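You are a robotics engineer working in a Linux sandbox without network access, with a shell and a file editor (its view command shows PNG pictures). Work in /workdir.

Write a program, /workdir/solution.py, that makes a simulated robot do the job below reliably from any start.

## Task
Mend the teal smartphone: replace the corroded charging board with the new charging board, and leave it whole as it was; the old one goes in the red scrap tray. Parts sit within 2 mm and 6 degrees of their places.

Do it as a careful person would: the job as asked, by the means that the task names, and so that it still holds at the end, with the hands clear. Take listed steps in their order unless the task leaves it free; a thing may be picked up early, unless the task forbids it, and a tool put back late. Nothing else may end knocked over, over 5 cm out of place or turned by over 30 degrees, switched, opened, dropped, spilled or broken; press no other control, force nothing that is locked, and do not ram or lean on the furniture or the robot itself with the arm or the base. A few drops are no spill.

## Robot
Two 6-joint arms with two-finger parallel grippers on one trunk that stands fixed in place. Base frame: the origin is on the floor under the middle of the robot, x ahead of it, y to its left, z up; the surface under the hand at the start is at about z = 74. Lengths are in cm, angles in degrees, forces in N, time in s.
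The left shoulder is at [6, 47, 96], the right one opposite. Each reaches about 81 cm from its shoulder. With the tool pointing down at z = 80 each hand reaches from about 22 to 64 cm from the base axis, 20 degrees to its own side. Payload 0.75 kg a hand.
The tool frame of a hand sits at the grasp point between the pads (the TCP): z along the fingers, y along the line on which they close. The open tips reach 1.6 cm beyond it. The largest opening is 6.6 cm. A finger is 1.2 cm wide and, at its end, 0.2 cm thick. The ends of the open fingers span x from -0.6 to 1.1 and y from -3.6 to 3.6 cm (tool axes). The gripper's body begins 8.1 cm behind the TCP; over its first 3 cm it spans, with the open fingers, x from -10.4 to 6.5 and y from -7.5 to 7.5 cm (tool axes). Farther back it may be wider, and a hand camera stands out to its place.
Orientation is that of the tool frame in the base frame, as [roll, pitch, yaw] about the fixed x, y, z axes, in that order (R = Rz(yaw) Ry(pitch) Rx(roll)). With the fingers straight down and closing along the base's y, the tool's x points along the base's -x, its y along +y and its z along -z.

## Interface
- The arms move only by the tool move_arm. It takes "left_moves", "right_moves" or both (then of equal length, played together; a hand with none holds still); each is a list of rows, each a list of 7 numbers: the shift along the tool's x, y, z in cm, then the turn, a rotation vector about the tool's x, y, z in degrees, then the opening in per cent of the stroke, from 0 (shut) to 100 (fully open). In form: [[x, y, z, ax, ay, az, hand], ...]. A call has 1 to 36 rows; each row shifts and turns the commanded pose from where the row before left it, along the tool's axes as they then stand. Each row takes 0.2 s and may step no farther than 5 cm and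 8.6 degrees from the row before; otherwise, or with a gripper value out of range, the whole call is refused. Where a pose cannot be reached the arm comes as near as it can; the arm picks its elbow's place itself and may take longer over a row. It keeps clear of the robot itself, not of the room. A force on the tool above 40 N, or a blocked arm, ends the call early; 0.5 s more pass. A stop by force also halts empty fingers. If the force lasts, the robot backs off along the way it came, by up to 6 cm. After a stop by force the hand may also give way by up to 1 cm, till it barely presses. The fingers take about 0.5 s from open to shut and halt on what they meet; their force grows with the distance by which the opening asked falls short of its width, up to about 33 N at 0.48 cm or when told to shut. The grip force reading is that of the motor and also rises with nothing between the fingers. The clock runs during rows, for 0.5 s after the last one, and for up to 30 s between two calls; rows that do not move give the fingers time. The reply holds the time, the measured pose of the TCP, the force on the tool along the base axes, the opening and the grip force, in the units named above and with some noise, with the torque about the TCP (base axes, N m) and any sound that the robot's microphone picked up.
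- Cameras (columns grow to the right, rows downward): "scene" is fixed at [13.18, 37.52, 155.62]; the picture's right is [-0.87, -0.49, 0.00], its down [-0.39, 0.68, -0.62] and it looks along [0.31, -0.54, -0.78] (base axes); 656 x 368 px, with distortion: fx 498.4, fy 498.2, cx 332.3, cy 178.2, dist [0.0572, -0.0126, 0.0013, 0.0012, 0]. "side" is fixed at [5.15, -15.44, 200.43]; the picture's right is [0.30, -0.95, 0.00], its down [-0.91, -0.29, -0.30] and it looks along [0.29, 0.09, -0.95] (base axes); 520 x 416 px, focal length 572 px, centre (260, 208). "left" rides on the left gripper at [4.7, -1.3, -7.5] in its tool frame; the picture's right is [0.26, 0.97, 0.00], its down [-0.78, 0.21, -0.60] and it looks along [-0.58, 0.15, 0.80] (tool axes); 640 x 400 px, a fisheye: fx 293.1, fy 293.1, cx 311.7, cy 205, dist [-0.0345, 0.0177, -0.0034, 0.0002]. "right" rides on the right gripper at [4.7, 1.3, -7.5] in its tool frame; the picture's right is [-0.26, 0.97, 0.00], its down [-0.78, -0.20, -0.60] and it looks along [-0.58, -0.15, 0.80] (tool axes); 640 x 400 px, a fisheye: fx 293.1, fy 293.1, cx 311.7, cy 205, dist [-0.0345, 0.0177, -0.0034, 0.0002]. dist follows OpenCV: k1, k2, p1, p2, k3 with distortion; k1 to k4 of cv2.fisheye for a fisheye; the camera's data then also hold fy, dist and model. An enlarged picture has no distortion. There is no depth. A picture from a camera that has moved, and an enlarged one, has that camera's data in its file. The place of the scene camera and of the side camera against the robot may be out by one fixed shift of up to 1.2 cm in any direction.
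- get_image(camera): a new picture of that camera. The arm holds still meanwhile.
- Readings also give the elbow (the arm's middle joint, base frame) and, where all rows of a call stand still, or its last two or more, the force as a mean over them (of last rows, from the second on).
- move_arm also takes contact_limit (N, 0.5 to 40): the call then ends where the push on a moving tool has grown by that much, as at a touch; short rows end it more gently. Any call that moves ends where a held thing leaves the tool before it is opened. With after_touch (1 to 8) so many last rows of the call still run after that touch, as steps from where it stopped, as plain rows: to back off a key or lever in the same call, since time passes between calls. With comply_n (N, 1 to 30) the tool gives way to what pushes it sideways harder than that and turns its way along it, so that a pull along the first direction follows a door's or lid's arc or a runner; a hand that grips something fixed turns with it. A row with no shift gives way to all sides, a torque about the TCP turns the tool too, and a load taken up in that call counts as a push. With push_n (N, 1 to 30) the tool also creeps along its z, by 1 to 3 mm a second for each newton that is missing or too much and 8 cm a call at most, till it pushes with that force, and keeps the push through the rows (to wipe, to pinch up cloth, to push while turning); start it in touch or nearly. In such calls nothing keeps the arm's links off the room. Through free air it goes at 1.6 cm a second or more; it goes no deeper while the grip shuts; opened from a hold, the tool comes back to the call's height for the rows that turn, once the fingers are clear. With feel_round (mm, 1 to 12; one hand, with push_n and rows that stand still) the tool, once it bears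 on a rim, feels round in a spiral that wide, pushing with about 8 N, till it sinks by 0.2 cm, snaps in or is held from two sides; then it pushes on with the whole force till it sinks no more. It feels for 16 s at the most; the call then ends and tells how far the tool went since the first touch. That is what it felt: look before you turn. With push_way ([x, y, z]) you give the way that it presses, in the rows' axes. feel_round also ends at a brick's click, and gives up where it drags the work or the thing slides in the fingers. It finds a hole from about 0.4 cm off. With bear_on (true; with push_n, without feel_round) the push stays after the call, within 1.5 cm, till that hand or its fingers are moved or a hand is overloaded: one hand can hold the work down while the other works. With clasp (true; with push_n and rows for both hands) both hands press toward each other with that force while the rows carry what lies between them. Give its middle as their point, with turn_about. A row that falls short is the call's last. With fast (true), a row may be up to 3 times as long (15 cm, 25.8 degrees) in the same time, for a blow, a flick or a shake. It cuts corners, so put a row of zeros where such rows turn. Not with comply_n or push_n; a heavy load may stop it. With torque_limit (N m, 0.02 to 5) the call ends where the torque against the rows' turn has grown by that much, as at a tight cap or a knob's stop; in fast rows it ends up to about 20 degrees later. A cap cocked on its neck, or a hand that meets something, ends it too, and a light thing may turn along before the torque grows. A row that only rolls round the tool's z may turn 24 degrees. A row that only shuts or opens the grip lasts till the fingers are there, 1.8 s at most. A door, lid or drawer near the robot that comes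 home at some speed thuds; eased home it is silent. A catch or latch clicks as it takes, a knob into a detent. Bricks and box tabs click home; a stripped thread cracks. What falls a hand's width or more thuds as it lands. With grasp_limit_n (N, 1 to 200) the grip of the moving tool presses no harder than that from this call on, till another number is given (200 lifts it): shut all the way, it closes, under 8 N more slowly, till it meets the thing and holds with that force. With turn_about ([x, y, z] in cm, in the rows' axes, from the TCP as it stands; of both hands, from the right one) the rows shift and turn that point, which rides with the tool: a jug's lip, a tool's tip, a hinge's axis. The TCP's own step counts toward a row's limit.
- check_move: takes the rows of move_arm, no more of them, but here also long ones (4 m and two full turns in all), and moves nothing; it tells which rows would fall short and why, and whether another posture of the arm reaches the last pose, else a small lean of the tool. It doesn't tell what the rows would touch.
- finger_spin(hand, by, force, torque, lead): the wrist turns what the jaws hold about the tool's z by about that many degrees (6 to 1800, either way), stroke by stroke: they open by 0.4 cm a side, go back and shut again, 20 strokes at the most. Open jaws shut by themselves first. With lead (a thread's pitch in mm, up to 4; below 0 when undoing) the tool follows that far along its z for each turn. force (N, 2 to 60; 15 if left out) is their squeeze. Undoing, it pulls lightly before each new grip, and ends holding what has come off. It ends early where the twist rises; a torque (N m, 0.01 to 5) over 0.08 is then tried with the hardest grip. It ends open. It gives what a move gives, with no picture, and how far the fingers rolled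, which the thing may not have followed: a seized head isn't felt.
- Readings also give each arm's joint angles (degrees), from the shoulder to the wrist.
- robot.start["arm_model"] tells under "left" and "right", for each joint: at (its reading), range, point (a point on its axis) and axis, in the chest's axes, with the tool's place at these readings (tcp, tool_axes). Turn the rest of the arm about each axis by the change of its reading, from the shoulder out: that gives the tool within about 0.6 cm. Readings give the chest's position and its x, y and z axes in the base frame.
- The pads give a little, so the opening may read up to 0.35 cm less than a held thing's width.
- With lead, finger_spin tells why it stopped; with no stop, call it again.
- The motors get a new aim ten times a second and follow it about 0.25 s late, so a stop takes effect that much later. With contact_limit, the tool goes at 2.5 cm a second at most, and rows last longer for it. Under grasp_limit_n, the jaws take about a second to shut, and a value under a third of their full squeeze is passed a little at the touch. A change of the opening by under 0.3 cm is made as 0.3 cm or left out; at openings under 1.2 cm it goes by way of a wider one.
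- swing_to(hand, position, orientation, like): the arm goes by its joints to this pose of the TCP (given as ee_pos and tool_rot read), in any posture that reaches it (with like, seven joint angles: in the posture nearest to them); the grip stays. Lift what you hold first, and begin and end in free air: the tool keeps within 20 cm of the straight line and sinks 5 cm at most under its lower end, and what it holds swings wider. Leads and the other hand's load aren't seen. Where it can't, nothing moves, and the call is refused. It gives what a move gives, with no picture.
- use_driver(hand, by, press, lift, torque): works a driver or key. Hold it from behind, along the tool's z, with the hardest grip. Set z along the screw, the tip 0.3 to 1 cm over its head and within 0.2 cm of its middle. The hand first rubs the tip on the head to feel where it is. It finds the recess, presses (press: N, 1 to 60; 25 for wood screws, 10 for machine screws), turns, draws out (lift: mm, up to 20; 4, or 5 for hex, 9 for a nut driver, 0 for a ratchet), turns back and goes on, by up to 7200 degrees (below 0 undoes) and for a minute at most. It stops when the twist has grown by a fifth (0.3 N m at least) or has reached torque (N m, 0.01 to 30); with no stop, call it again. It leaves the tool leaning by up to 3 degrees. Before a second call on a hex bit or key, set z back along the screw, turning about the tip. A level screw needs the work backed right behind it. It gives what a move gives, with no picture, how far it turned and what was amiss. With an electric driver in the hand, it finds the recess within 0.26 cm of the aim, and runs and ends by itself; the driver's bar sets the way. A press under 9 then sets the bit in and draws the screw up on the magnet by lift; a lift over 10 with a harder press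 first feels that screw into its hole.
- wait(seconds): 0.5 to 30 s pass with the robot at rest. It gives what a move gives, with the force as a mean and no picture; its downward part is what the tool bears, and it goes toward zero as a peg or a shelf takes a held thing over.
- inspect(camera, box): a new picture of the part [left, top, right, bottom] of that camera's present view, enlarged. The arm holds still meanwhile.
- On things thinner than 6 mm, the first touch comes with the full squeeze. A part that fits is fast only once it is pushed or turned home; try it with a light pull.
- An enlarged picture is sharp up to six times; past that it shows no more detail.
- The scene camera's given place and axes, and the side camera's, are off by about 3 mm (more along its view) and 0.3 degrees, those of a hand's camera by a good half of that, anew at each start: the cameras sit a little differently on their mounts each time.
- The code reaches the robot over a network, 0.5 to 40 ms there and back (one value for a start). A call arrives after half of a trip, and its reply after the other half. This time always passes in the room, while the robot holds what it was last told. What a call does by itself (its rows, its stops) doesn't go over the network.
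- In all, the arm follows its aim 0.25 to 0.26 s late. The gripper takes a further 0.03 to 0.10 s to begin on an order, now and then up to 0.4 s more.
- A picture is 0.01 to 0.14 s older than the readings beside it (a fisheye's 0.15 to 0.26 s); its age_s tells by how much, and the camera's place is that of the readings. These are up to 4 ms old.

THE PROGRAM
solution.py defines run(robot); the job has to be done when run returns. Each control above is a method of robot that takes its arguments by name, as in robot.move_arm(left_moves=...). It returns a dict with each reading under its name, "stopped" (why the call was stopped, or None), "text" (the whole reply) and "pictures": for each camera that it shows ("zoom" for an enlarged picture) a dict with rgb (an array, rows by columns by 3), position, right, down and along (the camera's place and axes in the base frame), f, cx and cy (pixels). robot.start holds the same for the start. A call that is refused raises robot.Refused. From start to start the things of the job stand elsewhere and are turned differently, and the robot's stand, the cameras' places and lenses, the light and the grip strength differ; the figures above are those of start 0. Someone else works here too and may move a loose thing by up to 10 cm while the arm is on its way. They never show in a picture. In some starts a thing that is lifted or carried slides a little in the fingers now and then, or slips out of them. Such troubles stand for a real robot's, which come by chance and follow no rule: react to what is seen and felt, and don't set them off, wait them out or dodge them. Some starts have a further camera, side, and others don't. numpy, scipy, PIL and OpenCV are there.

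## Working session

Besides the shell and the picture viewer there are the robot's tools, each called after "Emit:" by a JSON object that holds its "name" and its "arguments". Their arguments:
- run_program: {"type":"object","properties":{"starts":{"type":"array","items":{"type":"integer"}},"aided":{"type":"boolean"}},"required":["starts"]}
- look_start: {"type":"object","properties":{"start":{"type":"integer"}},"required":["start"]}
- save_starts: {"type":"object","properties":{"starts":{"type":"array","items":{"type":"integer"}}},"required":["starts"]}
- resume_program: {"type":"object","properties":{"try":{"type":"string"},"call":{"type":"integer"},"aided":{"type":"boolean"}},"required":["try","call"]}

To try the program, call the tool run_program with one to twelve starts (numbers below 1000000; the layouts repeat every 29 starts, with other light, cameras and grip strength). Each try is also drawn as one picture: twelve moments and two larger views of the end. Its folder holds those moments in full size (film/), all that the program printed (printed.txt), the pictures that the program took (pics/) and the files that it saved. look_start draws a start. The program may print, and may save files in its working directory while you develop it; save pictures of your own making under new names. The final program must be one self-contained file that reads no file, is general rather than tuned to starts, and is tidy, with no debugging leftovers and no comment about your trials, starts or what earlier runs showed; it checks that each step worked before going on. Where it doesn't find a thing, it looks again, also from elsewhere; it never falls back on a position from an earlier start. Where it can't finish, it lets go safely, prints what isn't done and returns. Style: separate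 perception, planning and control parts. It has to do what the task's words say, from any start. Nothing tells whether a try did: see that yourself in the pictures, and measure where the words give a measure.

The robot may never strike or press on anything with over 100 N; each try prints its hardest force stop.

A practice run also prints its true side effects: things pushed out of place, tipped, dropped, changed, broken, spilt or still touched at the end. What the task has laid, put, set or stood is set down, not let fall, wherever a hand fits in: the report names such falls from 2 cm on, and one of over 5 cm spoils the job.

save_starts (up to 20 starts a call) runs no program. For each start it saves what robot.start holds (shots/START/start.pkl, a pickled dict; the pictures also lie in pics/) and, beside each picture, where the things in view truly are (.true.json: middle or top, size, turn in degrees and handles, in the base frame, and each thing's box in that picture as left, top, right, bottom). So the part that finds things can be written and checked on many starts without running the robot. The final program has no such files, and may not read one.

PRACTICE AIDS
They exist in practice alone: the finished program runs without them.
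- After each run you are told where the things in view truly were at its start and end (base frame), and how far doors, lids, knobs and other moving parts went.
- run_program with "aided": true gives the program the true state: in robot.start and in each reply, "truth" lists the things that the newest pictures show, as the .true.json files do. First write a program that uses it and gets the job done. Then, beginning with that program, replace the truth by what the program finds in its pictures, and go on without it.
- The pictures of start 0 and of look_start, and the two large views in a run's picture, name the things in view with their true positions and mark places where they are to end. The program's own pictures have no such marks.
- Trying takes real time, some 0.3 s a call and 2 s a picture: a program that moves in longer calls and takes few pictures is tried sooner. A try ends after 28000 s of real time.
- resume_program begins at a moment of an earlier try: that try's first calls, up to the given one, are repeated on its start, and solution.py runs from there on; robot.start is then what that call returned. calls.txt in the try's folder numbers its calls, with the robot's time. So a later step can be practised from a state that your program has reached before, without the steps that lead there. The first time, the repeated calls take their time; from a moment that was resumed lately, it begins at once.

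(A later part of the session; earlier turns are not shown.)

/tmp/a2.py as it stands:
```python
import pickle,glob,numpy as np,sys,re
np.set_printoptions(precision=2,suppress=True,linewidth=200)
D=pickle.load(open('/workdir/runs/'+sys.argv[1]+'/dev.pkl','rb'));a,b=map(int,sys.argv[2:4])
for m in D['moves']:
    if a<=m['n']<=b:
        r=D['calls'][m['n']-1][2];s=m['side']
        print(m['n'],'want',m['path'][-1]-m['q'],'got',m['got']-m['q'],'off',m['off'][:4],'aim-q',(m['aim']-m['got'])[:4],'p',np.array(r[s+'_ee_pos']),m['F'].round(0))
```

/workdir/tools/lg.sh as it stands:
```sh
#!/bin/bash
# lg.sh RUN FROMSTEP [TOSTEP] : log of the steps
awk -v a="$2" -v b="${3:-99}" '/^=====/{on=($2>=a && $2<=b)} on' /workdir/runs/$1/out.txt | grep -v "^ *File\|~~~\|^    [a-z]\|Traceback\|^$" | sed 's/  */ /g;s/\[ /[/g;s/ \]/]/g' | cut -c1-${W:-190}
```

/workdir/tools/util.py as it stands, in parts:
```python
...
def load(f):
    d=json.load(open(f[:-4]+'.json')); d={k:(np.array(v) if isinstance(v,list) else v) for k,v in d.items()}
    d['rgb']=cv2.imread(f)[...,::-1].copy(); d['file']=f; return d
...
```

```bash
cd /workdir; python3 tools/pv.py 032_start139 264 272 282 290; python3 - <<'E'
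import pickle,numpy as np
D=pickle.load(open('/workdir/runs/032_start139/dev.pkl','rb'))
for n in range(264,288):
    c=D['calls'][n-1];t=[x for x in c[2].get('truth',[]) if 'new' in x['name']]
    print(n,c[0],c[2].get('right_ee_pos'),c[2].get('right_finger_gap'),c[2].get('right_force'),[(x['centre'],x['yaw'],x['tilt']) for x in t])
E
python3 /tmp/a2.py 032_start139 260 282 | cut -c1-180
```

```text
264 inspect None None None [([38.0, 8.0, 75.3], -90.0, 0)]
265 move_arm [38.29, 5.87, 77.26] 2.18 [-5.0, -8.9, 5.5] [([38.1, 8.1, 75.3], -90.0, 0)]
266 move_arm [38.25, 5.79, 77.35] 2.18 [14.0, 31.7, -9.9] [([38.1, 8.1, 75.3], -90.0, 0)]
267 move_arm [38.36, 5.87, 77.27] 2.15 [-11.0, -25.0, 12.0] [([38.2, 8.2, 75.3], -90.0, 0)]
268 move_arm [38.49, 6.05, 77.24] 2.15 [3.3, 12.0, 13.3] [([38.3, 8.4, 75.3], -89.0, 0)]
269 move_arm [38.57, 6.17, 77.25] 2.15 [-9.9, -24.3, 13.0] [([38.4, 8.5, 75.3], -89.0, 0)]
270 move_arm [38.61, 6.21, 77.26] 2.15 [-9.1, -20.9, 11.8] [([38.4, 8.5, 75.3], -89.0, 0)]
271 move_arm [38.65, 6.22, 77.28] 2.18 [-3.7, -7.7, -3.3] [([38.5, 8.5, 75.3], -89.0, 0)]
272 inspect None None None [([38.5, 8.5, 75.3], -89.0, 0)]
273 move_arm [38.62, 6.06, 77.39] 2.18 [5.3, 15.4, -9.2] [([38.5, 8.5, 75.3], -89.0, 0)]
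274 move_arm [38.27, 5.8, 77.53] 2.18 [14.4, 33.0, -9.1] [([38.5, 8.5, 75.3], -89.0, 0)]
275 move_arm [38.18, 5.74, 77.2] 2.15 [-12.5, -26.4, 10.8] [([38.5, 8.5, 75.4], -92.0, 5)]
276 move_arm [38.17, 5.76, 77.21] 2.11 [-1.9, -0.9, 11.7] [([38.6, 8.4, 75.4], -96.0, 5)]
277 move_arm [38.16, 5.81, 77.32] 2.18 [10.9, 25.4, -4.5] [([38.7, 8.4, 75.3], -98.0, 0)]
278 move_arm [38.17, 5.81, 77.23] 2.11 [5.4, 15.0, 10.6] [([38.7, 8.3, 75.4], -100.0, 5)]
279 move_arm [38.18, 5.92, 77.57] 2.18 [-9.1, -21.7, 0.4] [([38.7, 8.3, 75.3], -103.0, 0)]
280 move_arm [38.19, 5.96, 77.23] 2.15 [-12.8, -28.3, 9.7] [([38.7, 8.2, 75.4], -105.0, 5)]
281 move_arm [38.18, 5.94, 77.23] 2.11 [5.9, 15.7, 10.9] [([38.8, 8.2, 75.4], -106.0, 5)]
282 inspect None None None [([38.8, 8.2, 75.4], -106.0, 5)]
283 move_arm [38.11, 6.14, 77.2] 0.63 [1.4, 4.9, 8.9] [([38.3, 8.3, 75.6], -87.0, 18)]
284 move_arm [38.08, 5.95, 77.4] 0.63 [2.4, 3.9, -8.9] [([38.3, 8.1, 75.8], -87.0, 18)]
285 move_arm [38.08, 6.12, 77.79] 0.63 [0.3, -0.3, -8.5] [([38.3, 8.3, 76.2], -87.0, 18)]
286 move_arm [38.09, 6.27, 79.09] 0.63 [11.7, 25.8, -7.4] [([38.3, 8.4, 77.5], -87.0, 18)]
287 move_arm [38.06, 6.17, 79.19] 0.63 [3.1, 7.1, -8.8] [([38.3, 8.3, 77.6], -87.0, 18)]
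260 want [-0.23  2.56 -2.05 -0.3  -1.17  2.16] got [-0.23  2.67 -2.17 -0.12 -0.98  1.95] off [ 0.03  0.2  -0.12  0.08] aim-q [-0.13  0.49 -0.14 -0.17] p [38.18  5.78 78.1 ] [-13. -
261 want [-0.01  0.1   0.06 -0.16 -0.32  0.24] got [-0.03  0.3  -0.8  -0.23  0.07  0.14] off [ 0.03  0.14 -0.06 -0.  ] aim-q [ 0.04 -0.07  0.84  0.  ] p [38.37  5.96 78.25] [-4. -8
262 want [ 0.02  0.12  0.19  0.19  0.15 -0.13] got [-0.    0.    0.07 -0.01 -0.07  0.03] off [0.04 0.04 0.34 0.03] aim-q [0.09 0.19 0.64 0.3 ] p [38.37  5.95 78.21] [2. 2. 4.]
263 want [ 0.02  0.09  0.16  0.19  0.18 -0.15] got [ 0.02  0.18 -0.13  0.26  0.88 -0.26] off [0.05 0.1  0.4  0.13] aim-q [ 0.08 -0.08  0.83  0.14] p [38.2   5.69 78.03] [-13. -29. 
265 want [-0.05  0.36  0.34 -0.01 -1.05 -0.02] got [-0.07  0.93 -0.38  0.04 -0.99 -0.03] off [0.05 0.05 0.55 0.1 ] aim-q [ 0.01 -0.1   1.36  0.04] p [38.29  5.87 77.26] [-5. -9.  6
266 want [ 0.04 -0.23  0.04 -0.01  0.47 -0.19] got [ 0.02 -0.31  0.46 -0.06 -0.03  0.1 ] off [ 0.06 -0.23  0.91  0.07] aim-q [ 0.13 -2.43  0.56  0.12] p [38.25  5.79 77.35] [ 14.  
267 want [0. 1. 0. 0. 0. 0.] got [ 0.01  0.66 -1.12 -0.18  0.51 -0.19] off [ 0.07 -0.19  0.7   0.09] aim-q [0.06 0.55 1.81 0.27] p [38.36  5.87 77.27] [-11. -25.  12.]
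268 want [0. 1. 0. 0. 0. 0.] got [-0.01  0.53 -0.96 -0.1   0.1  -0.59] off [ 0.07 -0.19  0.7   0.09] aim-q [0.09 0.67 1.68 0.19] p [38.49  6.05 77.24] [ 3. 12. 13.]
269 want [0. 1. 0. 0. 0. 0.] got [ 0.09  0.49 -0.9  -0.37  0.34 -0.02] off [ 0.07 -0.19  0.7   0.09] aim-q [-0.02  0.71  1.59  0.47] p [38.57  6.17 77.25] [-10. -24.  13.]
270 want [0. 1. 0. 0. 0. 0.] got [ 0.04  0.14 -0.24 -0.2   0.06 -0.1 ] off [ 0.07 -0.19  0.7   0.09] aim-q [0.03 1.07 0.92 0.3 ] p [38.61  6.21 77.26] [ -9. -21.  12.]
273 want [ 0.   -0.45  0.21  0.05  0.16 -0.12] got [ 0.02  0.03 -0.27 -0.06  0.79 -0.34] off [ 0.07 -0.19  0.7   0.09] aim-q [ 0.05 -3.03  1.32  0.24] p [38.62  6.06 77.39] [ 5. 15
274 want [ 0.03 -0.42  0.16  1.24  1.2   0.15] got [-0.01 -0.74  0.93  0.88  0.53  0.15] off [ 0.07 -0.19  0.7   0.09] aim-q [ 0.15 -2.22  0.05  0.53] p [38.27  5.8  77.53] [14. 33
275 want [0. 1. 0. 0. 0. 0.] got [ 0.04  0.71 -0.85  0.17  0.66 -0.19] off [ 0.09 -0.03  0.32  0.27] aim-q [0.05 0.66 1.16 0.11] p [38.18  5.74 77.2 ] [-12. -26.  11.]
276 want [0. 1. 0. 0. 0. 0.] got [ 0.04  0.28 -0.57 -0.02  0.42 -0.17] off [ 0.09 -0.03  0.32  0.27] aim-q [0.06 1.1  0.86 0.29] p [38.17  5.76 77.21] [-2. -1. 12.]
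278 want [0. 1. 0. 0. 0. 0.] got [ 0.04  0.23 -0.24 -0.15  0.1  -0.1 ] off [ 0.09 -0.03  0.32  0.27] aim-q [0.05 1.12 0.59 0.42] p [38.17  5.81 77.23] [ 5. 15. 11.]
280 want [0. 1. 0. 0. 0. 0.] got [ 0.03  1.6  -2.59  0.12  1.49 -0.54] off [ 0.09 -0.03  0.32  0.27] aim-q [ 0.07 -0.23  2.89  0.15] p [38.19  5.96 77.23] [-13. -28.  10.]
281 want [0. 1. 0. 0. 0. 0.] got [ 0.07 -0.14  0.35 -0.25 -0.17  0.14] off [ 0.09 -0.03  0.32  0.27] aim-q [ 0.03  1.5  -0.03  0.52] p [38.18  5.94 77.23] [ 6. 16. 11.]
```

View /workdir/view/a.png

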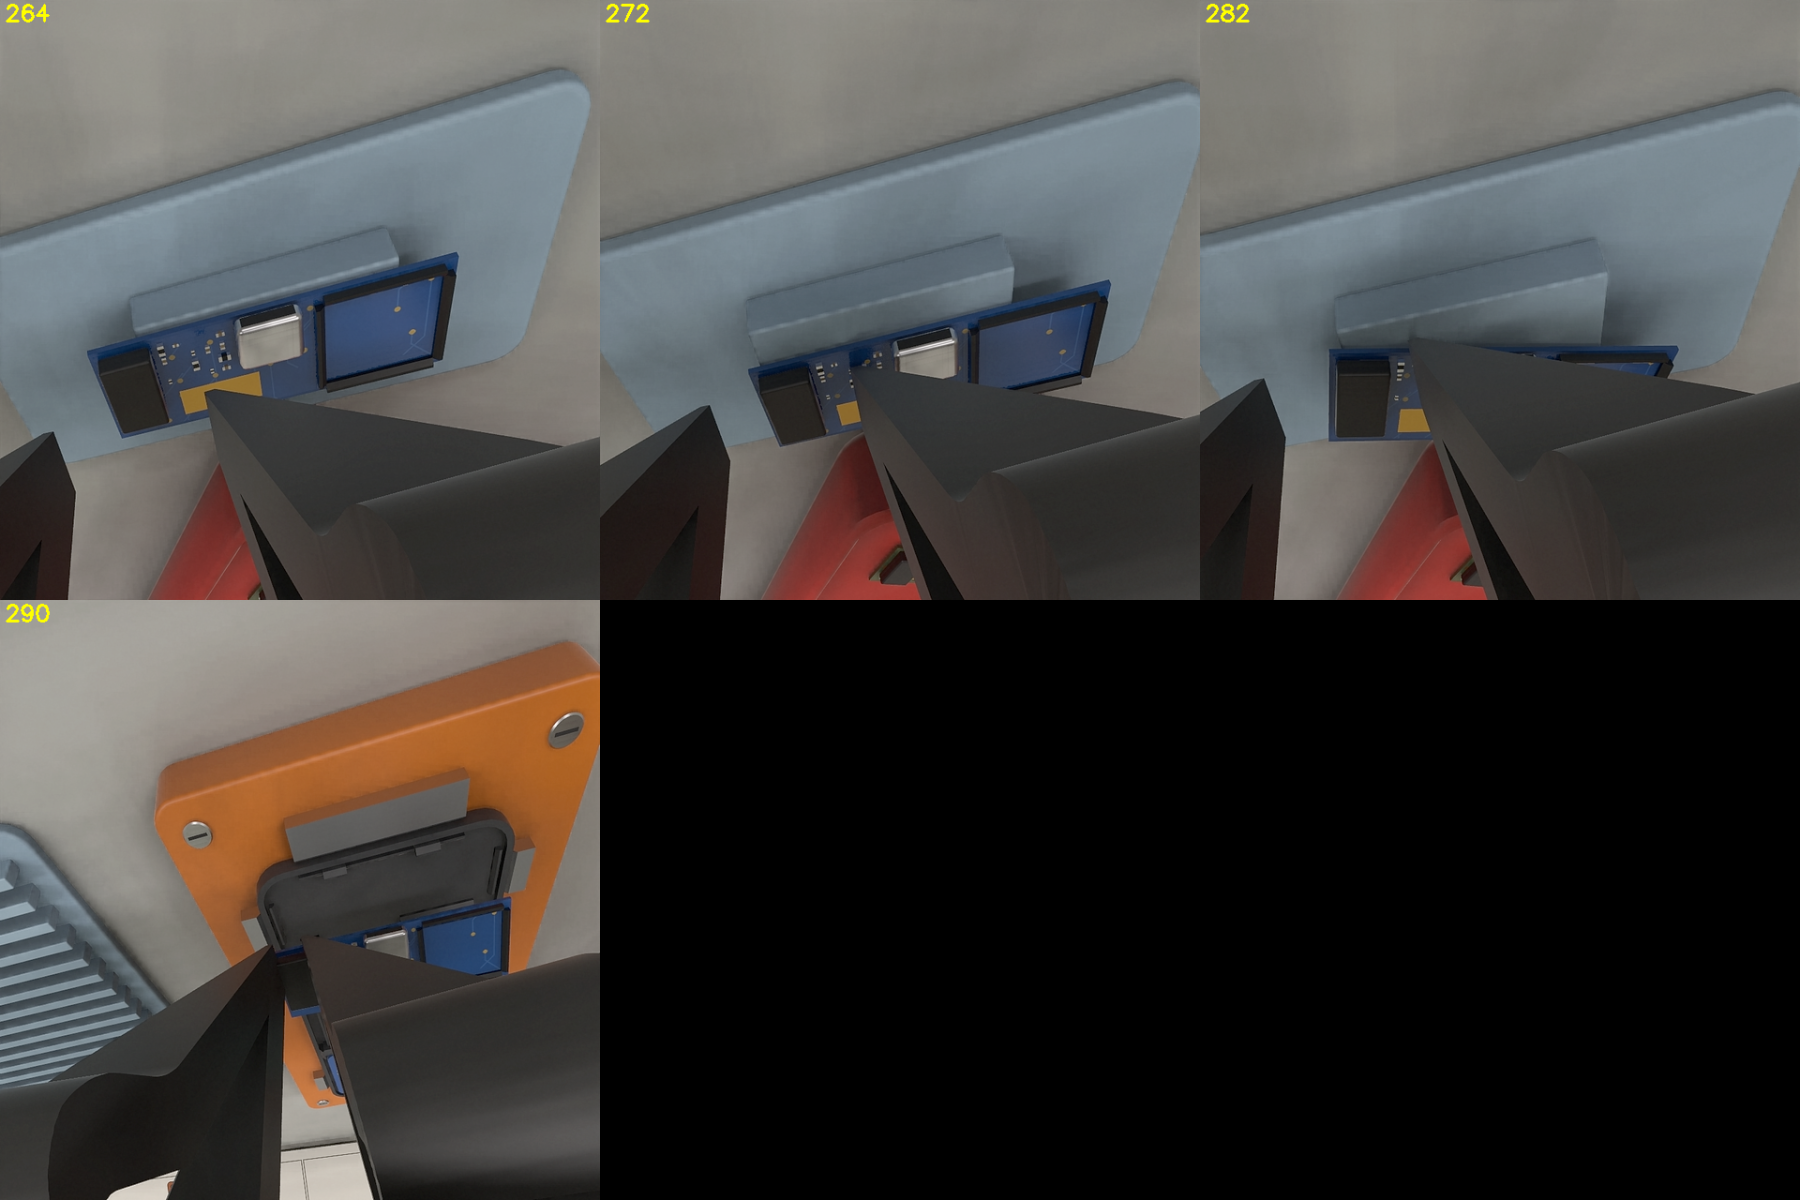

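```bash
cd /workdir; W=150 tools/lg.sh 032_start135 9 13 | grep -v "fit#\|lift\|resembles\|eased\|touch"
```

```text
===== 9 fit the link cable call 285 real 597 cpu 53
291 pick link cable 0.71 [0.13 -0.05 -0.67] | r tip [-17.69 -6.38 -0.42] F [2. 3. 5.] gap 2.75 off [0.7 0.3]
294 pick link cable 0.71 [-0.03 0.02 -0.73] | r tip [-17.5 -6.31 -0.34] F [-4. -7. -1.] gap 2.75 off [-0.1 -0.1]
300 grip 5 0 1.4 [0.01 -0.09 0.15] | r tip [-17.59 -6.4 -1.17] F [4. 7. 0.] gap 1.28 off [-0.7 0.1]
305 slide -0.07
306 seat link cable [0.04 0. 0.15 0.19 -0.19 2.34] ~ [0.13 -0.42 1.29]
309 seat link cable [0.03 0. 0.15 0.16 -0.21 2.29] ~ [-0.1 0.04 0.67]
314 seat link cable [0.02 -0. 0.15 0.14 -0.22 2.2] ~ [-0.03 -0.01 0.34] ~ [0.04 -0. 0.34]
320 side 180.0 1 [-0.05 -0. 0.] -1.05 0.05
322 side 90.0 2 [-0.12 -0.07 0.] -1.1 0.06
322 check link cable True 0.0 ~ [-0.1 0.01 0.12]
 T cable -1,-0.8,0.7 y-1 t0 z0.4
329 press 0 [-0.07 -0.01 0.21] | r tip [-1.04 -0.81 0.59] F [-2. -0. 8.] gap 0.0 off [1. 0.5]
330 !! ['heard: snap'] None
330 bear 1.5 | r tip [-1.01 -0.81 0.5] F [-3. -2. 16.] gap 0.0 off [1.7 1.1]
330 pressed [-0.04 -0.01 0.12]
331 !! ['heard: pop'] None
 T cable -0.9,-0.8,0.7 y-1 t0 z0.4
===== 10 fit the battery call 331 real 677 cpu 56
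338 pick battery 0.65 [0.01 0.04 -0.56] | r tip [-13.16 -7.87 -0.62] F [-7. -8. 5.] gap 5.84 off [0.6 0.1]
343 grip 0 0 1.4 [-0.05 -0.07 0.24] | r tip [-13.22 -7.92 -1.2] F [6. 8. -0.] gap 4.28 off [-0.9 0.1]
348 seat battery [0.1 -0.01 0.18 0.97 -0.99 0.7] ~ [0.03 -0.26 1.23]
351 seat battery [0.11 -0.01 0.17 1.12 -1.04 0.69] ~ [0.12 0.01 0.72]
357 seat battery [0.11 -0.01 0.17 1.2 -1.03 0.69] ~ [-0.01 0.04 0.35] ~ [0.02 -0.05 0.37]
363 side 180.0 1 [-0.02 0. 0.1] 0.1 2.76
365 side 90.0 2 [-0.02 0.04 0.12] -0.02 2.87
365 check battery True 3.07 ~ [-0.01 -0.01 0.09]
 T battery -0.9,0,0.7 y0 t3 z0.4 | cable -0.9,-0.8,0.7 y-1 t2 z0.4
===== 11 fit the loudspeaker call 365 real 730 cpu 58
371 pick loudspeaker 0.77 [0.01 0.13 -0.72] | r tip [-17.71 -10.39 -0.49] F [0. 1. 7.] gap 2.9 off [0.8 0.3]
376 grip 0 0 1.4 [-0.05 0.06 -0.02] | r tip [-17.76 -10.39 -0.9] F [2. 4. -4.] gap 1.39 off [-1.3 -0.1]
381 slide -0.04
382 seat loudspeaker [-0.04 0.01 -0.02 -0. 0.1 0.43] ~ [-0.18 -0.19 1.11]
384 seat loudspeaker [-0.04 0. -0.02 -0.01 0.1 0.43] ~ [-0.09 -0.11 0.51]
387 seat loudspeaker [-0.03 0.01 -0.02 -0.01 0.12 0.41] ~ [-0.01 -0.01 0.2] ~ [-0.06 -0.09 0.23]
394 seat loudspeaker [-0.03 0. -0.02 -0.01 0.13 0.4] ~ [-0.04 0.1 0.22]
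400 TROUBLE the holder is not to be seen
403 slide 0.0
404 seat loudspeaker [-0.04 0. -0.02 -0.02 0.14 0.45] ~ [0.13 0.27 1.62]
406 seat loudspeaker [-0.04 0. -0.02 -0.02 0.14 0.36] ~ [-0.07 0.09 0.63]
411 TROUBLE the holder is not to be seen
414 slide 0.0
415 seat loudspeaker [-0.04 0. -0.02 -0.02 0.15 0.17] ~ [0.08 0.13 1.66]
417 seat loudspeaker [-0.04 0. -0.02 -0.02 0.15 0.13] ~ [0.1 0.1 0.66]
420 seat loudspeaker [-0.04 0.01 -0.02 -0.02 0.15 0.05] ~ [-0.06 0.05 0.16]
423 seat loudspeaker [-0.03 0. -0.02 -0.02 0.17 -0.] ~ [0.03 -0. 0.24] ~ [0.06 -0. 0.27]
429 side 180.0 1 [0.01 -0.03 0.] 0.48 0.01
431 side -90.0 2 [0. 0.03 0.] 0.52 0.01
431 check loudspeaker True 0.0 ~ [-0.02 -0.06 0.07]
 T spk -5,1.5,0.8 y0 t0 z0.4
===== 12 fit the connector guard call 431 real 840 cpu 64
439 pick connector guard 0.73 [-0.14 0.11 -0.81] | r tip [-10.88 6.86 -0.5] F [0. -0. 2.] gap 3.11 off [0.2 0.4]
441 pick connector guard 0.73 [-0.01 -0.05 -0.66] | r tip [-11.02 6.67 -0.65] F [-2. -5. -0.] gap 3.11 off [-0.2 0.2]
448 grip 0 0 1.4 [0.14 -0.01 -0.03] | r tip [-11.15 6.81 -1.28] F [2. 2. 0.] gap 1.57 off [-1.3 0.4]
453 slide -0.03
454 seat connector guard [0.18 0.01 -0.03 0.01 0.37 -0.37] ~ [0.28 -0.07 1.54]
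456 seat connector guard [0.18 0.01 -0.03 0.01 0.38 -0.42] ~ [0.09 0.04 0.68]
462 seat connector guard [0.18 0.01 -0.03 0.01 0.38 -0.4] ~ [0.05 -0.01 0.18] ~ [-0.09 -0.04 0.22]
469 seat connector guard [0.18 0.01 -0.03 0.01 0.39 -0.47] ~ [0.08 0.02 0.23]
473 seat connector guard [0.18 0.01 -0.03 0.02 0.39 -0.47] ~ [0.21 0.02 0.35]
475 seat connector guard [0.18 0.01 -0.03 0.02 0.39 -0.48] ~ [0.21 0.02 0.34]
477 seat connector guard [0.18 0.01 -0.03 0.02 0.4 -0.46] ~ [0.08 -0.01 0.62]
480 seat connector guard [0.18 0.01 -0.03 0.02 0.4 -0.4] ~ [0.06 0. 0.27] ~ [-0.07 -0.04 0.31]
486 side 90.0 1 [0.01 -0.05 0.] 0.06 0.0
488 side 180.0 2 [0.08 0.02 0.] 0.17 0.01
488 check connector guard True 0.0 ~ [-0.03 -0. 0.13]
 T cable -0.9,-0.8,0.7 y-1 t0 z0.4 | guard -5,-0.6,1.1 y0 t0 z0.9
494 !! ['heard: snap'] None
494 press 0 [-0.03 -0.1 0.02] | r tip [-5.01 -0.67 1.22] F [-4. -6. 11.] gap 0.0 off [1.3 0.2]
494 pressed [-0.03 -0.1 0.02]
 T battery -0.9,0,0.8 y0 t2 z0.4 | cable -0.9,-0.8,0.7 y-1 t2 z0.3 | guard -5,-0.6,1 y0 t0 z0.8
===== 13 fit the charging coil call 495 real 958 cpu 69
504 pick charging coil 0.78 [-0.19 0.27 -0.79] | r tip [-18.07 8.36 -0.4] F [3. 7. 2.] gap 6.43 off [0. 0.3]
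506 pick charging coil 0.78 [0.01 -0.07 -0.65] | r tip [-18.29 7.99 -0.54] F [7. 14. -4.] gap 6.43 off [-1. 0.2]
511 grip 0 0 1.4 [0.2 0.02 0.15] | r tip [-18.54 8.05 -1.29] F [7. 15. 0.] gap 4.96 off [-1.1 0.1]
516 seat charging coil [0.3 -0. 0.15 0.41 0.12 0.03] ~ [-0.18 0.09 1.39]
519 seat charging coil [0.3 -0. 0.15 0.5 0.24 0.01] ~ [0. 0.03 0.86]
522 seat charging coil [0.3 -0. 0.15 0.52 0.31 0.08] ~ [0.02 0.06 0.54] ~ [-0.04 -0.01 0.54]
528 side 180.0 1 [0.22 -0.03 0.17] -0.1 2.04
530 side 90.0 2 [0.22 -0.04 0.13] -0.18 2.12
530 check charging coil True 0.0 ~ [0.21 -0.03 0.16]
 T coil -0.6,0,1 y0 t2 z0.6
530 TROUBLE the charging coil did not drop into its seat
536 pick charging coil 0.78 [-0.14 0.16 -0.91] | r tip [-0.48 0.13 1.91] F [-12. -11. 3.] gap 5.75 off [0.2 0.7]
538 pick charging coil 0.78 [-0. -0.04 -0.74] | r tip [-0.62 -0.07 1.75] F [4. 5. -0.] gap 5.75 off [-0.4 0.6]
542 pick charging coil 0.0 [-0.02 -0.03 -0.16] | r tip [-0.59 -0.06 1.17] F [14. 13. -2.] gap 5.75 off [-1.2 0.6]
545 pick charging coil 0.0 [-0.07 0. 0.12] | r tip [-0.53 -0.04 0.89] F [-14. -14. 3.] gap 5.75 off [0. 0.9]
548 pick charging coil 0.0 [-0. -0.03 0.08] | r tip [-0.6 -0.07 0.92] F [-2. -1. -5.] gap 5.75 off [-1.6 0.5]
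550 pick charging coil 0.0 [-0.05 0.02 0.04] | r tip [-0.55 -0.02 0.96] F [15. 15. -4.] gap 5.75 off [-1.5 0.6]
552 grip 0 0 0.8 [0.08 -0.07 0.29] | r tip [-0.68 -0.11 0.7] F [10. 10. 0.] gap 4.96 off [-1.2 -0.1]
556 seat charging coil [0.11 0.01 0.3 -0.01 0.74 -0.2] ~ [-0.19 -0.1 1.69]
559 seat charging coil [0.11 0.01 0.31 0.04 0.86 -0.26] ~ [-0.01 0.03 0.86]
565 seat charging coil [0.11 0.01 0.31 0.03 0.9 -0.05] ~ [0.06 0.11 0.91]
567 seat charging coil [0.11 0. 0.31 0.06 0.93 -0.11] ~ [-0.01 0.03 0.38] ~ [0.03 0.04 0.41]
573 side 180.0 1 [-0. 0.02 0.13] -0.1 2.8
575 side 90.0 2 [-0.01 0.03 0.15] -0.14 2.16
575 check charging coil True 0.0 ~ [-0.01 0.02 0.14]
 T battery -1,-0.1,0.7 y0 t2 z0.4 | coil -0.8,0,1 y0 t2 z0.6
575 TROUBLE the charging coil did not drop into its seat
581 pick charging coil 0.78 [0.02 -0.06 -0.73] | r tip [-0.87 -0.04 1.69] F [4. 4. 4.] gap 5.75 off [0.4 0.3]
584 pick charging coil 0.0 [-0.01 -0.01 0.11] | r tip [-0.83 0. 0.85] F [-10. -8. -2.] gap 5.75 off [-1.1 0.4]
588 pick charging coil 0.0 [-0.01 0.11 -0.06] | r tip [-0.83 0.12 1.03] F [9. 9. -3.] gap 5.75 off [-1.7 0.6]
590 grip 0 0 0.8 [-0.1 0.13 -0.07] | r tip [-0.75 0.15 1.04] F [9. 9. -1.] gap 4.96 off [-1.4 0.5]
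594 seat charging coil [-0.07 0.01 -0.05 -0.19 0.2 -0.28] ~ [-0.06 -0.01 1.7]
597 seat charging coil [-0.08 0.01 -0.05 -0.21 0.17 -0.34] ~ [0. 0.03 1.03]
603 seat charging coil [-0.08 0.01 -0.05 -0.27 0.14 -0.34] ~ [-0.01 -0.05 0.55] ~ [0.04 -0.02 0.61]
609 side 180.0 1 [-0.02 -0.08 0.15] 0.16 2.9
611 side 90.0 2 [-0.03 -0.08 0.13] 0.33 2.05
611 check charging coil True 0.0 ~ [-0.02 -0.07 0.14]
 T coil -0.8,-0.1,1 y0 t2 z0.6 | cable -0.9,-0.8,0.7 y-2 t2 z0.3
611 TROUBLE the charging coil did not drop into its seat
617 pick charging coil 0.78 [-0.05 -0.01 -0.82] | r tip [-0.81 -0.09 1.77] F [3. 3. 5.] gap 5.75 off [0.5 0.4]
621 pick charging coil 0.0 [-0.01 -0.03 0.02] | r tip [-0.83 -0.12 0.93] F [-2. -2. 0.] gap 5.75 off [-0.6 0.6]
623 grip 0 0 0.8 [-0.05 -0.07 0.09] | r tip [-0.79 -0.15 0.86] F [13. 12. -1.] gap 4.96 off [-0.8 0.4]
627 seat charging coil [0.02 0. 0.1 -0.07 0.72 -0.32] ~ [0.05 -0.16 1.52]
630 seat charging coil [0.02 0.01 0.11 -0.09 0.74 -0.32] ~ [0.03 -0.06 0.82]
635 seat charging coil [0.02 0. 0.11 -0.12 0.75 -0.3] ~ [-0.03 -0.04 0.48] ~ [-0.04 -0. 0.51]
641 side 180.0 1 [-0. -0.02 0.13] 0.11 2.75
643 side 90.0 2 [-0.01 -0.01 0.15] 0.04 2.11
643 check charging coil True 0.0 ~ [-0.01 -0.02 0.13]
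 T coil -0.8,0,1 y0 t2 z0.6
```

```bash
cd /workdir; W=150 tools/lg.sh 032_start141 11 14 | grep -v "fit#\|lift\|resembles\|eased\|touch" | head -90; W=150 tools/lg.sh 032_start135 11 11 | grep "^40[01]\|^411\|^394"
```

```text
===== 11 fit the loudspeaker call 370 real 736 cpu 50
376 pick loudspeaker 0.77 [0.02 -0.12 -0.75] | r tip [-15.82 -14.36 -0.55] F [0. -0. 5.] gap 2.87 off [0.7 0.5]
384 grip 5 0 1.4 [0.08 0.03 0.01] | r tip [-15.95 -14.18 -1.12] F [-0. 1. 4.] gap 1.38 off [0.6 0.3]
389 slide 0.07
390 seat loudspeaker [0.06 0.01 0. 0.01 0.02 0.15] ~ [0.07 0.04 0.91]
393 seat loudspeaker [0.06 0.01 0. 0. 0.02 0.18] ~ [-0.02 -0.11 0.65]
399 seat loudspeaker [0.07 0.01 0. 0. 0.03 0.25] ~ [-0.05 -0.13 0.06]
404 seat loudspeaker [0.08 0.01 0. 0. 0.04 0.3] ~ [-0.03 0.02 0.21] ~ [-0.01 0.08 0.22]
410 side 180.0 1 [-0.05 0.02 0.] -0.08 0.01
412 side 90.0 2 [-0.06 0.01 0.] -0.25 0.01
412 check loudspeaker True 0.0 ~ [-0.05 0.02 0.02]
 T spk -5.1,1.5,0.8 y0 t0 z0.4
===== 12 fit the connector guard call 412 real 800 cpu 53
418 pick connector guard 0.73 [0.08 -0.1 -0.76] | r tip [-21.87 2.74 -0.46] F [-2. -4. 3.] gap 3.08 off [0.1 0.2]
423 grip 0 0 1.4 [0.04 -0.01 0.07] | r tip [-21.86 2.82 -1.24] F [7. 15. 0.] gap 1.58 off [-1.3 0.3]
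427 slide 0.05
428 seat connector guard [0.05 0.01 0.07 -0. -0.19 -0.02] ~ [-0.17 0.02 1.28]
430 seat connector guard [0.05 0.01 0.07 -0. -0.2 -0.07] ~ [0.02 0.11 0.66]
436 seat connector guard [0.05 0.01 0.07 0. -0.2 -0.17] ~ [0.06 0.1 0.25]
442 seat connector guard [0.05 0. 0.07 0. -0.21 -0.19] ~ [0.09 0.2 0.42]
448 seat connector guard [0.05 0.01 0.07 0. -0.22 -0.09] ~ [0.01 0.19 0.2]
454 seat connector guard [0.05 0.01 0.07 0. -0.23 -0.17] ~ [0.17 0.12 0.36]
456 seat connector guard [0.05 0.01 0.07 0. -0.23 -0.18] ~ [0.02 0.04 0.68]
461 seat connector guard [0.05 0.01 0.07 0. -0.24 -0.16] ~ [0.02 0.13 0.32]
467 seat connector guard [0.05 0.01 0.07 0.01 -0.24 -0.18] ~ [0.02 0.22 0.47]
473 seat connector guard [0.05 0.01 0.07 0.01 -0.25 -0.16] ~ [0.03 0.22 0.39]
475 seat connector guard [0.05 0.01 0.07 0.01 -0.25 -0.23] ~ [0.08 0.29 0.57]
478 seat connector guard [0.05 0.01 0.07 0.01 -0.26 -0.21] ~ [0.05 0.17 0.88]
484 seat connector guard [0.05 0.01 0.07 0.01 -0.27 -0.21] ~ [-0.03 0. 0.25] ~ [-0. -0.02 0.35]
490 side 90.0 1 [-0.01 -0.06 0.] 0.33 0.01
492 side 180.0 2 [0.09 -0.03 0.] 0.31 0.02
492 check connector guard True 0.0 ~ [-0.04 -0.01 0.15]
 T guard -5,-0.6,1.1 y0 t0 z0.9
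501 press 0 [-0.01 0.01 0.05] | r tip [-5. -0.56 1.25] F [-9. -10. 11.] gap 0.0 off [1.2 0.6]
502 !! ['heard: snap'] None
502 bear 1.5 | r tip [-5.04 -0.59 1.15] F [-9. -10. 15.] gap 0.0 off [1.6 1.1]
502 pressed [-0.06 -0.03 -0.06]
 T guard -5,-0.6,1 y0 t0 z0.8
===== 13 fit the charging coil call 503 real 974 cpu 59
510 pick charging coil 0.78 [0.03 -0. -0.74] | r tip [-12.06 -11.57 -0.52] F [-4. -1. 5.] gap 6.43 off [0.7 0.1]
515 grip 10 0 1.4 [-0.07 -0.29 0.17] | r tip [-12. -11.86 -1.4] F [-1. -1. 0.] gap 4.96 off [-0.9 0.2]
519 seat charging coil [-0.04 0. 0.18 0.19 0.02 -0.16] ~ [-0.12 -0.18 1.51]
521 seat charging coil [-0.04 0. 0.18 0.2 -0.03 -0.24] ~ [0.08 -0.07 0.91]
527 seat charging coil [-0.04 -0. 0.18 0.2 0.09 -0.07] ~ [0.13 0.05 0.59]
533 seat charging coil [-0.04 -0. 0.18 0.21 0.04 -0.23] ~ [0.01 -0.01 0.52] ~ [-0.07 -0.15 0.52]
539 seat charging coil [-0.04 0. 0.17 0.22 0.04 -0.25] ~ [-0.01 -0.01 0.59] ~ [0.08 0.05 0.82]
545 side 180.0 1 [0.07 0.18 0.15] 2.31 3.63
547 side 90.0 2 [0.05 0.19 0.18] 2.18 3.94
547 check charging coil True 4.03 ~ [0.06 0.17 0.18]
 T coil -0.7,0.2,1 y2 t4 z0.5
547 TROUBLE the charging coil did not drop into its seat
553 pick charging coil 0.78 [-0.01 -0.08 -0.79] | r tip [-0.6 0.16 1.94] F [0. -0. 4.] gap 5.76 off [0.3 0.6]
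557 pick charging coil 0.0 [0.15 -0.2 0.24] | r tip [-0.77 -0.03 0.91] F [-2. -3. -6.] gap 5.76 off [-2. -0.]
561 pick charging coil 0.0 [-0. -0.07 -0.11] | r tip [-0.61 0.13 1.25] F [-12. -15. 1.] gap 5.76 off [-0.2 0.5]
564 pick charging coil 0.0 [0.01 -0.05 0.04] | r tip [-0.62 0.14 1.1] F [4. 4. 2.] gap 5.76 off [-0.2 0.5]
566 grip 20 0 0.8 [-0.07 -0.09 0.06] | r tip [-0.55 0.1 1.09] F [12. 14. 1.] gap 4.96 off [-0.7 0.5]
570 seat charging coil [0.05 0.01 0.06 -0.46 -0.15 -0.01] ~ [0.07 0.05 1.7]
573 seat charging coil [0.05 0.01 0.06 -0.56 -0.18 -0.05] ~ [-0.11 -0.09 0.74]
575 seat charging coil [0.05 0.01 0.06 -0.63 -0.08 0.01] ~ [-0.04 -0.01 0.49] ~ [-0.07 -0.14 0.52]
578 seat charging coil [0.05 0. 0.07 -0.68 -0.01 0.08] ~ [-0.05 -0.03 0.47] ~ [-0.03 -0.05 0.53]
584 side 180.0 1 [-0. -0.08 0.02] 0.13 0.38
586 side 90.0 2 [0.01 -0.09 0.04] -0.21 0.91
586 check charging coil True 0.0 ~ [0.03 -0.08 0.02]
 T battery -0.9,-0.1,0.6 y0 t0 z0.4 | coil -0.8,-0.1,0.8 y0 t0 z0.6
===== 14 fit the back cover call 586 real 1105 cpu 68
592 pick back cover 1.07 [0.15 -0.1 -1.08] | r tip [-18.05 -20.61 -0.11] F [2. 1. 6.] gap 6.56 off [0.8 0.4]
594 pick back cover 1.07 [0. -0.02 -1.06] | r tip [-17.94 -20.53 -0.11] F [-4. -3. 4.] gap 6.56 off [0.6 -0.1]
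600 grip 10 0 1.4 [0.14 -0.15 0.25] | r tip [-18.08 -20.68 -1.46] F [3. 5. 0.] gap 5.71 off [-0.6 0.2]
604 !! ['heard: pop', 'stopped in row 10 (right hand): the force on the tool passed its limit at 48 N (the readings are from after the stop); the comm
604 TROUBLE the right arm stopped: stopped in row 10 (right hand): the force on the tool passed its limit at 48 N (the readings are from after the sto
605 !! ['heard: snap'] None
608 seat back cover [0.03 0.01 0.33 3.76 0.53 -0.21] ~ [-0.17 0.28 1.89]
611 seat back cover [0.04 0.01 0.32 3.61 0.65 -0.17] ~ [0.04 -0.01 0.86]
617 seat back cover [0.04 0.01 0.33 3.46 0.61 -0.14] ~ [0.09 0.12 0.86]
623 seat back cover [0.03 0.01 0.33 3.35 0.13 -0.15] ~ [0.08 0.13 0.82]
629 seat back cover [-0.12 -0.02 0.15 3.16 -0.03 -0.56] ~ [-0.06 0.12 0.53]
635 seat back cover [-0.13 -0.02 0.16 3.18 -0.18 -0.59] ~ [-0.06 0.06 0.54]
638 seat back cover [-0.08 -0.02 0.15 3.16 -0.33 -0.6] ~ [-0.07 -0.08 0.57]
644 seat back cover [-0.11 -0.02 0.16 3.17 -0.16 -0.58] ~ [-0.04 0.03 0.55]
650 seat back cover [-0.13 -0.02 0.16 3.17 -0.08 -0.57] ~ [-0.04 0.06 0.54]
656 seat back cover [-0.14 -0.02 0.17 3.21 -0.02 -0.57] ~ [-0.03 0.07 0.54]
662 seat back cover [-0.14 -0.02 0.17 3.26 -0.03 -0.56] ~ [-0.02 0.08 0.54]
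665 seat back cover [-0.14 -0.02 0.17 3.3 0.01 -0.58] ~ [-0.01 -0.02 0.58]
671 seat back cover [-0.14 -0.02 0.17 3.32 0.02 -0.57] ~ [-0. 0.06 0.57]
677 seat back cover [-0.13 -0.02 0.17 3.31 0.21 -0.55] ~ [0. 0.08 0.55]
683 seat back cover [-0.13 -0.02 0.17 3.31 0.33 -0.52] ~ [-0.01 0. 0.57]
688 TROUBLE the back cover cannot be lined up with its seat
691 seat back cover [0.02 -0.02 0.13 3.14 0.02 -0.56] ~ [0.13 0.07 1.87]
694 seat back cover [0.02 -0.03 0.13 3.05 0.11 -0.53] ~ [-0.06 -0.2 0.58]
700 seat back cover [0.02 -0.02 0.13 2.89 0.12 -0.51] ~ [0. 0.04 0.54]
394 fit#307 HOLDER r0.3 0.51/900 [0.01 -0.01 -0.01] [0.1 -0. -0.3] 0.2s
394 fit#308 HOLDER r0.1 0.40/404 [-0.01 0. -0.01] [-0. 0. 0.2] 0.0s
394 fit#309 FRAME r0.1 0.62/534 [0.01 -0. 0.] [-0. 0. 0.] 0.1s
394 seat loudspeaker [-0.03 0. -0.02 -0.01 0.13 0.4] ~ [-0.04 0.1 0.22]
400 fit#311 HOLDER r0.3 0.43/846 [-0.03 0. 0.02] [0.2 -0. 0.3] 0.2s
400 TROUBLE the holder is not to be seen
411 fit#322 HOLDER r0.3 0.43/828 [0. 0.04 0.02] [-0.1 -0. -0.1] 0.2s
411 TROUBLE the holder is not to be seen
```

```bash
cd /workdir; python3 - <<'E'
import pickle,numpy as np
np.set_printoptions(precision=2,suppress=True,linewidth=200)
D=pickle.load(open('/workdir/runs/032_start141/dev.pkl','rb'))
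for n in range(599,608):
    c=D['calls'][n-1];t=[x for x in c[2].get('truth',[]) if 'cover' in x['name'] or 'frame' in x['name']]
    print(n,c[0],len(c[1].get('right_moves',[])),c[2].get('right_ee_pos'),c[2].get('right_tool_rot'),c[2].get('right_force'),[(x['centre'],x['yaw'],x['tilt'],x['foot_top_z']) for x in t])
print(np.array(D['calls'][603][1]['right_moves']))
print(D['calls'][603][2]['text'][:400])
E
python3 /tmp/a2.py 032_start141 600 606 | cut -c1-200; W=150 tools/lg.sh 032_start141 14 14 | head -16;  python3 tools/pv.py 032_start135 f311 f307
```

```text
599 inspect 0 None None None [([48.8, -4.5, 76.0], -90.0, 0, [75.4, 76.5]), ([32.3, -24.6, 74.5], -89.0, 0, [74.0, 74.9])]
600 move_arm 2 [30.67, -24.83, 75.8] [179.1, 8.4, -178.8] [2.6, 4.7, 0.0] [([48.8, -4.5, 76.0], -90.0, 0, [75.4, 76.5]), ([32.3, -24.8, 74.5], -89.0, 0, [74.0, 75.0])]
601 move_arm 4 [30.72, -24.88, 76.39] [179.2, 8.6, -178.8] [2.2, 2.1, -10.2] [([48.8, -4.5, 76.0], -90.0, 0, [75.4, 76.5]), ([32.4, -24.8, 75.1], -89.0, 0, [74.6, 75.6])]
602 move_arm 3 [30.72, -24.91, 76.96] [179.3, 8.5, -178.8] [-0.2, -1.1, -9.9] [([48.8, -4.5, 76.0], -90.0, 0, [75.4, 76.5]), ([32.4, -24.9, 75.7], -89.0, 0, [75.2, 76.2])]
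603 move_arm 3 [30.86, -24.95, 79.77] [179.3, 9.0, -179.0] [-1.0, -2.8, -9.8] [([48.8, -4.5, 76.0], -90.0, 0, [75.4, 76.5]), ([32.6, -24.9, 77.8], -89.0, 10, [76.2, 79.5])]
604 move_arm 11 [45.41, -9.53, 78.28] [-176.4, 6.6, 179.9] [9.4, 9.5, 5.1] [([48.8, -4.5, 75.9], -90.0, 0, [75.4, 76.5]), ([46.9, -9.7, 76.8], -91.0, 2, [76.1, 77.5])]
605 move_arm 5 [45.48, -9.5, 80.46] [-177.2, 7.1, 179.4] [-1.1, -1.1, -8.7] [([48.8, -4.5, 75.9], -90.0, 0, [75.4, 76.5]), ([47.0, -9.6, 79.0], -91.0, 2, [78.3, 79.6])]
606 move_arm 2 [47.08, -4.3, 80.23] [177.7, 8.8, 179.7] [-17.1, -19.7, 1.6] [([48.8, -4.5, 75.9], -90.0, 0, [75.4, 76.5]), ([48.6, -4.3, 78.7], -90.0, 4, [77.8, 79.7])]
607 move_arm 2 [47.14, -4.27, 79.56] [178.0, 8.4, -179.8] [-16.6, -17.5, 1.1] [([48.8, -4.5, 75.9], -90.0, 0, [75.4, 76.5]), ([48.7, -4.3, 78.0], -90.0, 4, [77.1, 78.9])]
[[-1.29  1.88  1.32  1.59  0.73  0.19  0.  ]
 [-1.8   2.26  0.34  0.1  -0.17  0.2   0.  ]
 [-1.8   2.27  0.33  0.03 -0.08 -0.06  0.  ]
 [-1.8   2.27  0.33 -0.04 -0.01  0.16  0.  ]
 [-1.8   2.28  0.34 -0.11  0.07  0.11  0.  ]
 [-1.79  2.28  0.33 -0.17  0.13  0.08  0.  ]
 [-1.79  2.27  0.33 -0.23  0.2   0.02  0.  ]
 [-1.81  2.27  0.34 -0.28  0.26 -0.03  0.  ]
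 [-1.83  2.26  0.34 -0.33  0.3  -0.07  0.  ]
 [ 0.    0.    0.    0.    0.    0.    0.  ]
 [ 0.    0.    0.    0.    0.    0.    0.  ]]
time_s: 669.5
left_ee_pos: [35.43, 37.8, 96.32]
left_tool_rot: [-179.6, 0.2, -179.8]
left_force: [0.8, -0.8, -0.4]
left_ft_torque: [0.01, 0.03, 0.01]
left_finger_gap: 6.6
left_grip_force: 0.1
left_joint angles: [17.2, -6.5, 0.0, 116.4, 0.3, 69.8, 17.2]
left_elbow: [8.4, 46.3, 126.49]
right_ee_pos: [45.41, -9.53, 78.28]
right_tool_rot: [-176.4, 6.6, 179.9]
right_force: [9.4, 9.5, 5.1]
right_ft_torq
601 want [ 0.   -0.84  0.01  0.44  0.81 -0.48] got [ 0.   -1.11  0.06  0.    0.99 -0.1 ] off [-0.    0.05  0.13 -0.22] aim-q [-0.   -0.97  0.08  0.3 ] p [ 30.72 -24.88  76.39] [  2.   2. -10.]
602 want [-0.   -0.75 -0.07  0.95  0.83 -0.94] got [-0.04 -1.03 -0.08  0.63  1.22 -0.71] off [-0.    0.05  0.13 -0.22] aim-q [ 0.03 -0.95 -0.03  0.18] p [ 30.72 -24.91  76.96] [ -0.  -1. -10.]
603 want [ 0.   -4.61 -0.37  1.97  4.88 -2.21] got [ 0.   -5.01 -0.32  1.23  4.94 -1.42] off [-0.    0.05  0.13 -0.22] aim-q [-0.06 -0.86 -0.37  0.59] p [ 30.86 -24.95  79.77] [ -1.  -3. -10.]
604 want [  2.76  42.13 -79.19   6.01  36.65  -4.37] got [  1.21  35.3  -63.36   3.37  32.82  -3.46] off [-0.    0.05  0.13 -0.22] aim-q [-0.  0. -0.  0.] p [45.41 -9.53 78.28] [ 9. 10.  5.]
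605 want [ 0.   -1.64 -0.39  0.14  2.01 -0.32] got [-0.09 -2.54  0.41  0.28  1.22  0.04] off [0. 0. 0. 0.] aim-q [ 0.09 -1.24 -1.   -0.1 ] p [45.48 -9.5  80.46] [-1. -1. -9.]
606 want [  1.64   8.99 -16.39   2.37   3.12  -1.  ] got [  1.67   7.74 -14.54   2.43   1.9   -0.38] off [0. 0. 0. 0.] aim-q [ 0.14  1.65 -1.98  0.03] p [47.08 -4.3  80.23] [-17. -20.   2.]
===== 14 fit the back cover call 586 real 1105 cpu 68
589 resembles back cover 0.82
592 resembles back cover 0.77
592 pick back cover 1.07 [0.15 -0.1 -1.08] | r tip [-18.05 -20.61 -0.11] F [2. 1. 6.] gap 6.56 off [0.8 0.4]
594 resembles back cover 0.77
594 pick back cover 1.07 [0. -0.02 -1.06] | r tip [-17.94 -20.53 -0.11] F [-4. -3. 4.] gap 6.56 off [0.6 -0.1]
597 touch -0.04 | r tip [-18.14 -20.68 -1.5] F [-8. -6. 17.] gap 6.54 off [1.8 0.2]
599 eased 0.01 [0.18 -0.23 0.28] | r tip [-18.11 -20.77 -1.49] F [0. -2. -7.] gap 6.56 off [-0.6 0.1]
600 grip 10 0 1.4 [0.14 -0.15 0.25] | r tip [-18.08 -20.68 -1.46] F [3. 5. 0.] gap 5.71 off [-0.6 0.2]
601 lift 0.45 [0.06 -0.05 0.59]
602 lift 1.0 [0.05 -0.09 1.16]
604 !! ['heard: pop', 'stopped in row 10 (right hand): the force on the tool passed its limit at 48 N (the readings are from after the stop); the comm
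604 TROUBLE the right arm stopped: stopped in row 10 (right hand): the force on the tool passed its limit at 48 N (the readings are from after the sto
605 !! ['heard: snap'] None
608 fit#418 HOLDER r0.3 0.56/363 [-0.1 -0.33 -0.12] [-0.3 0.4 -0.1] 0.2s
608 fit#420 FRAME r0.1 0.42/55 [0.02 -0. 0.] [0. 0. -0.] 0.1s
```

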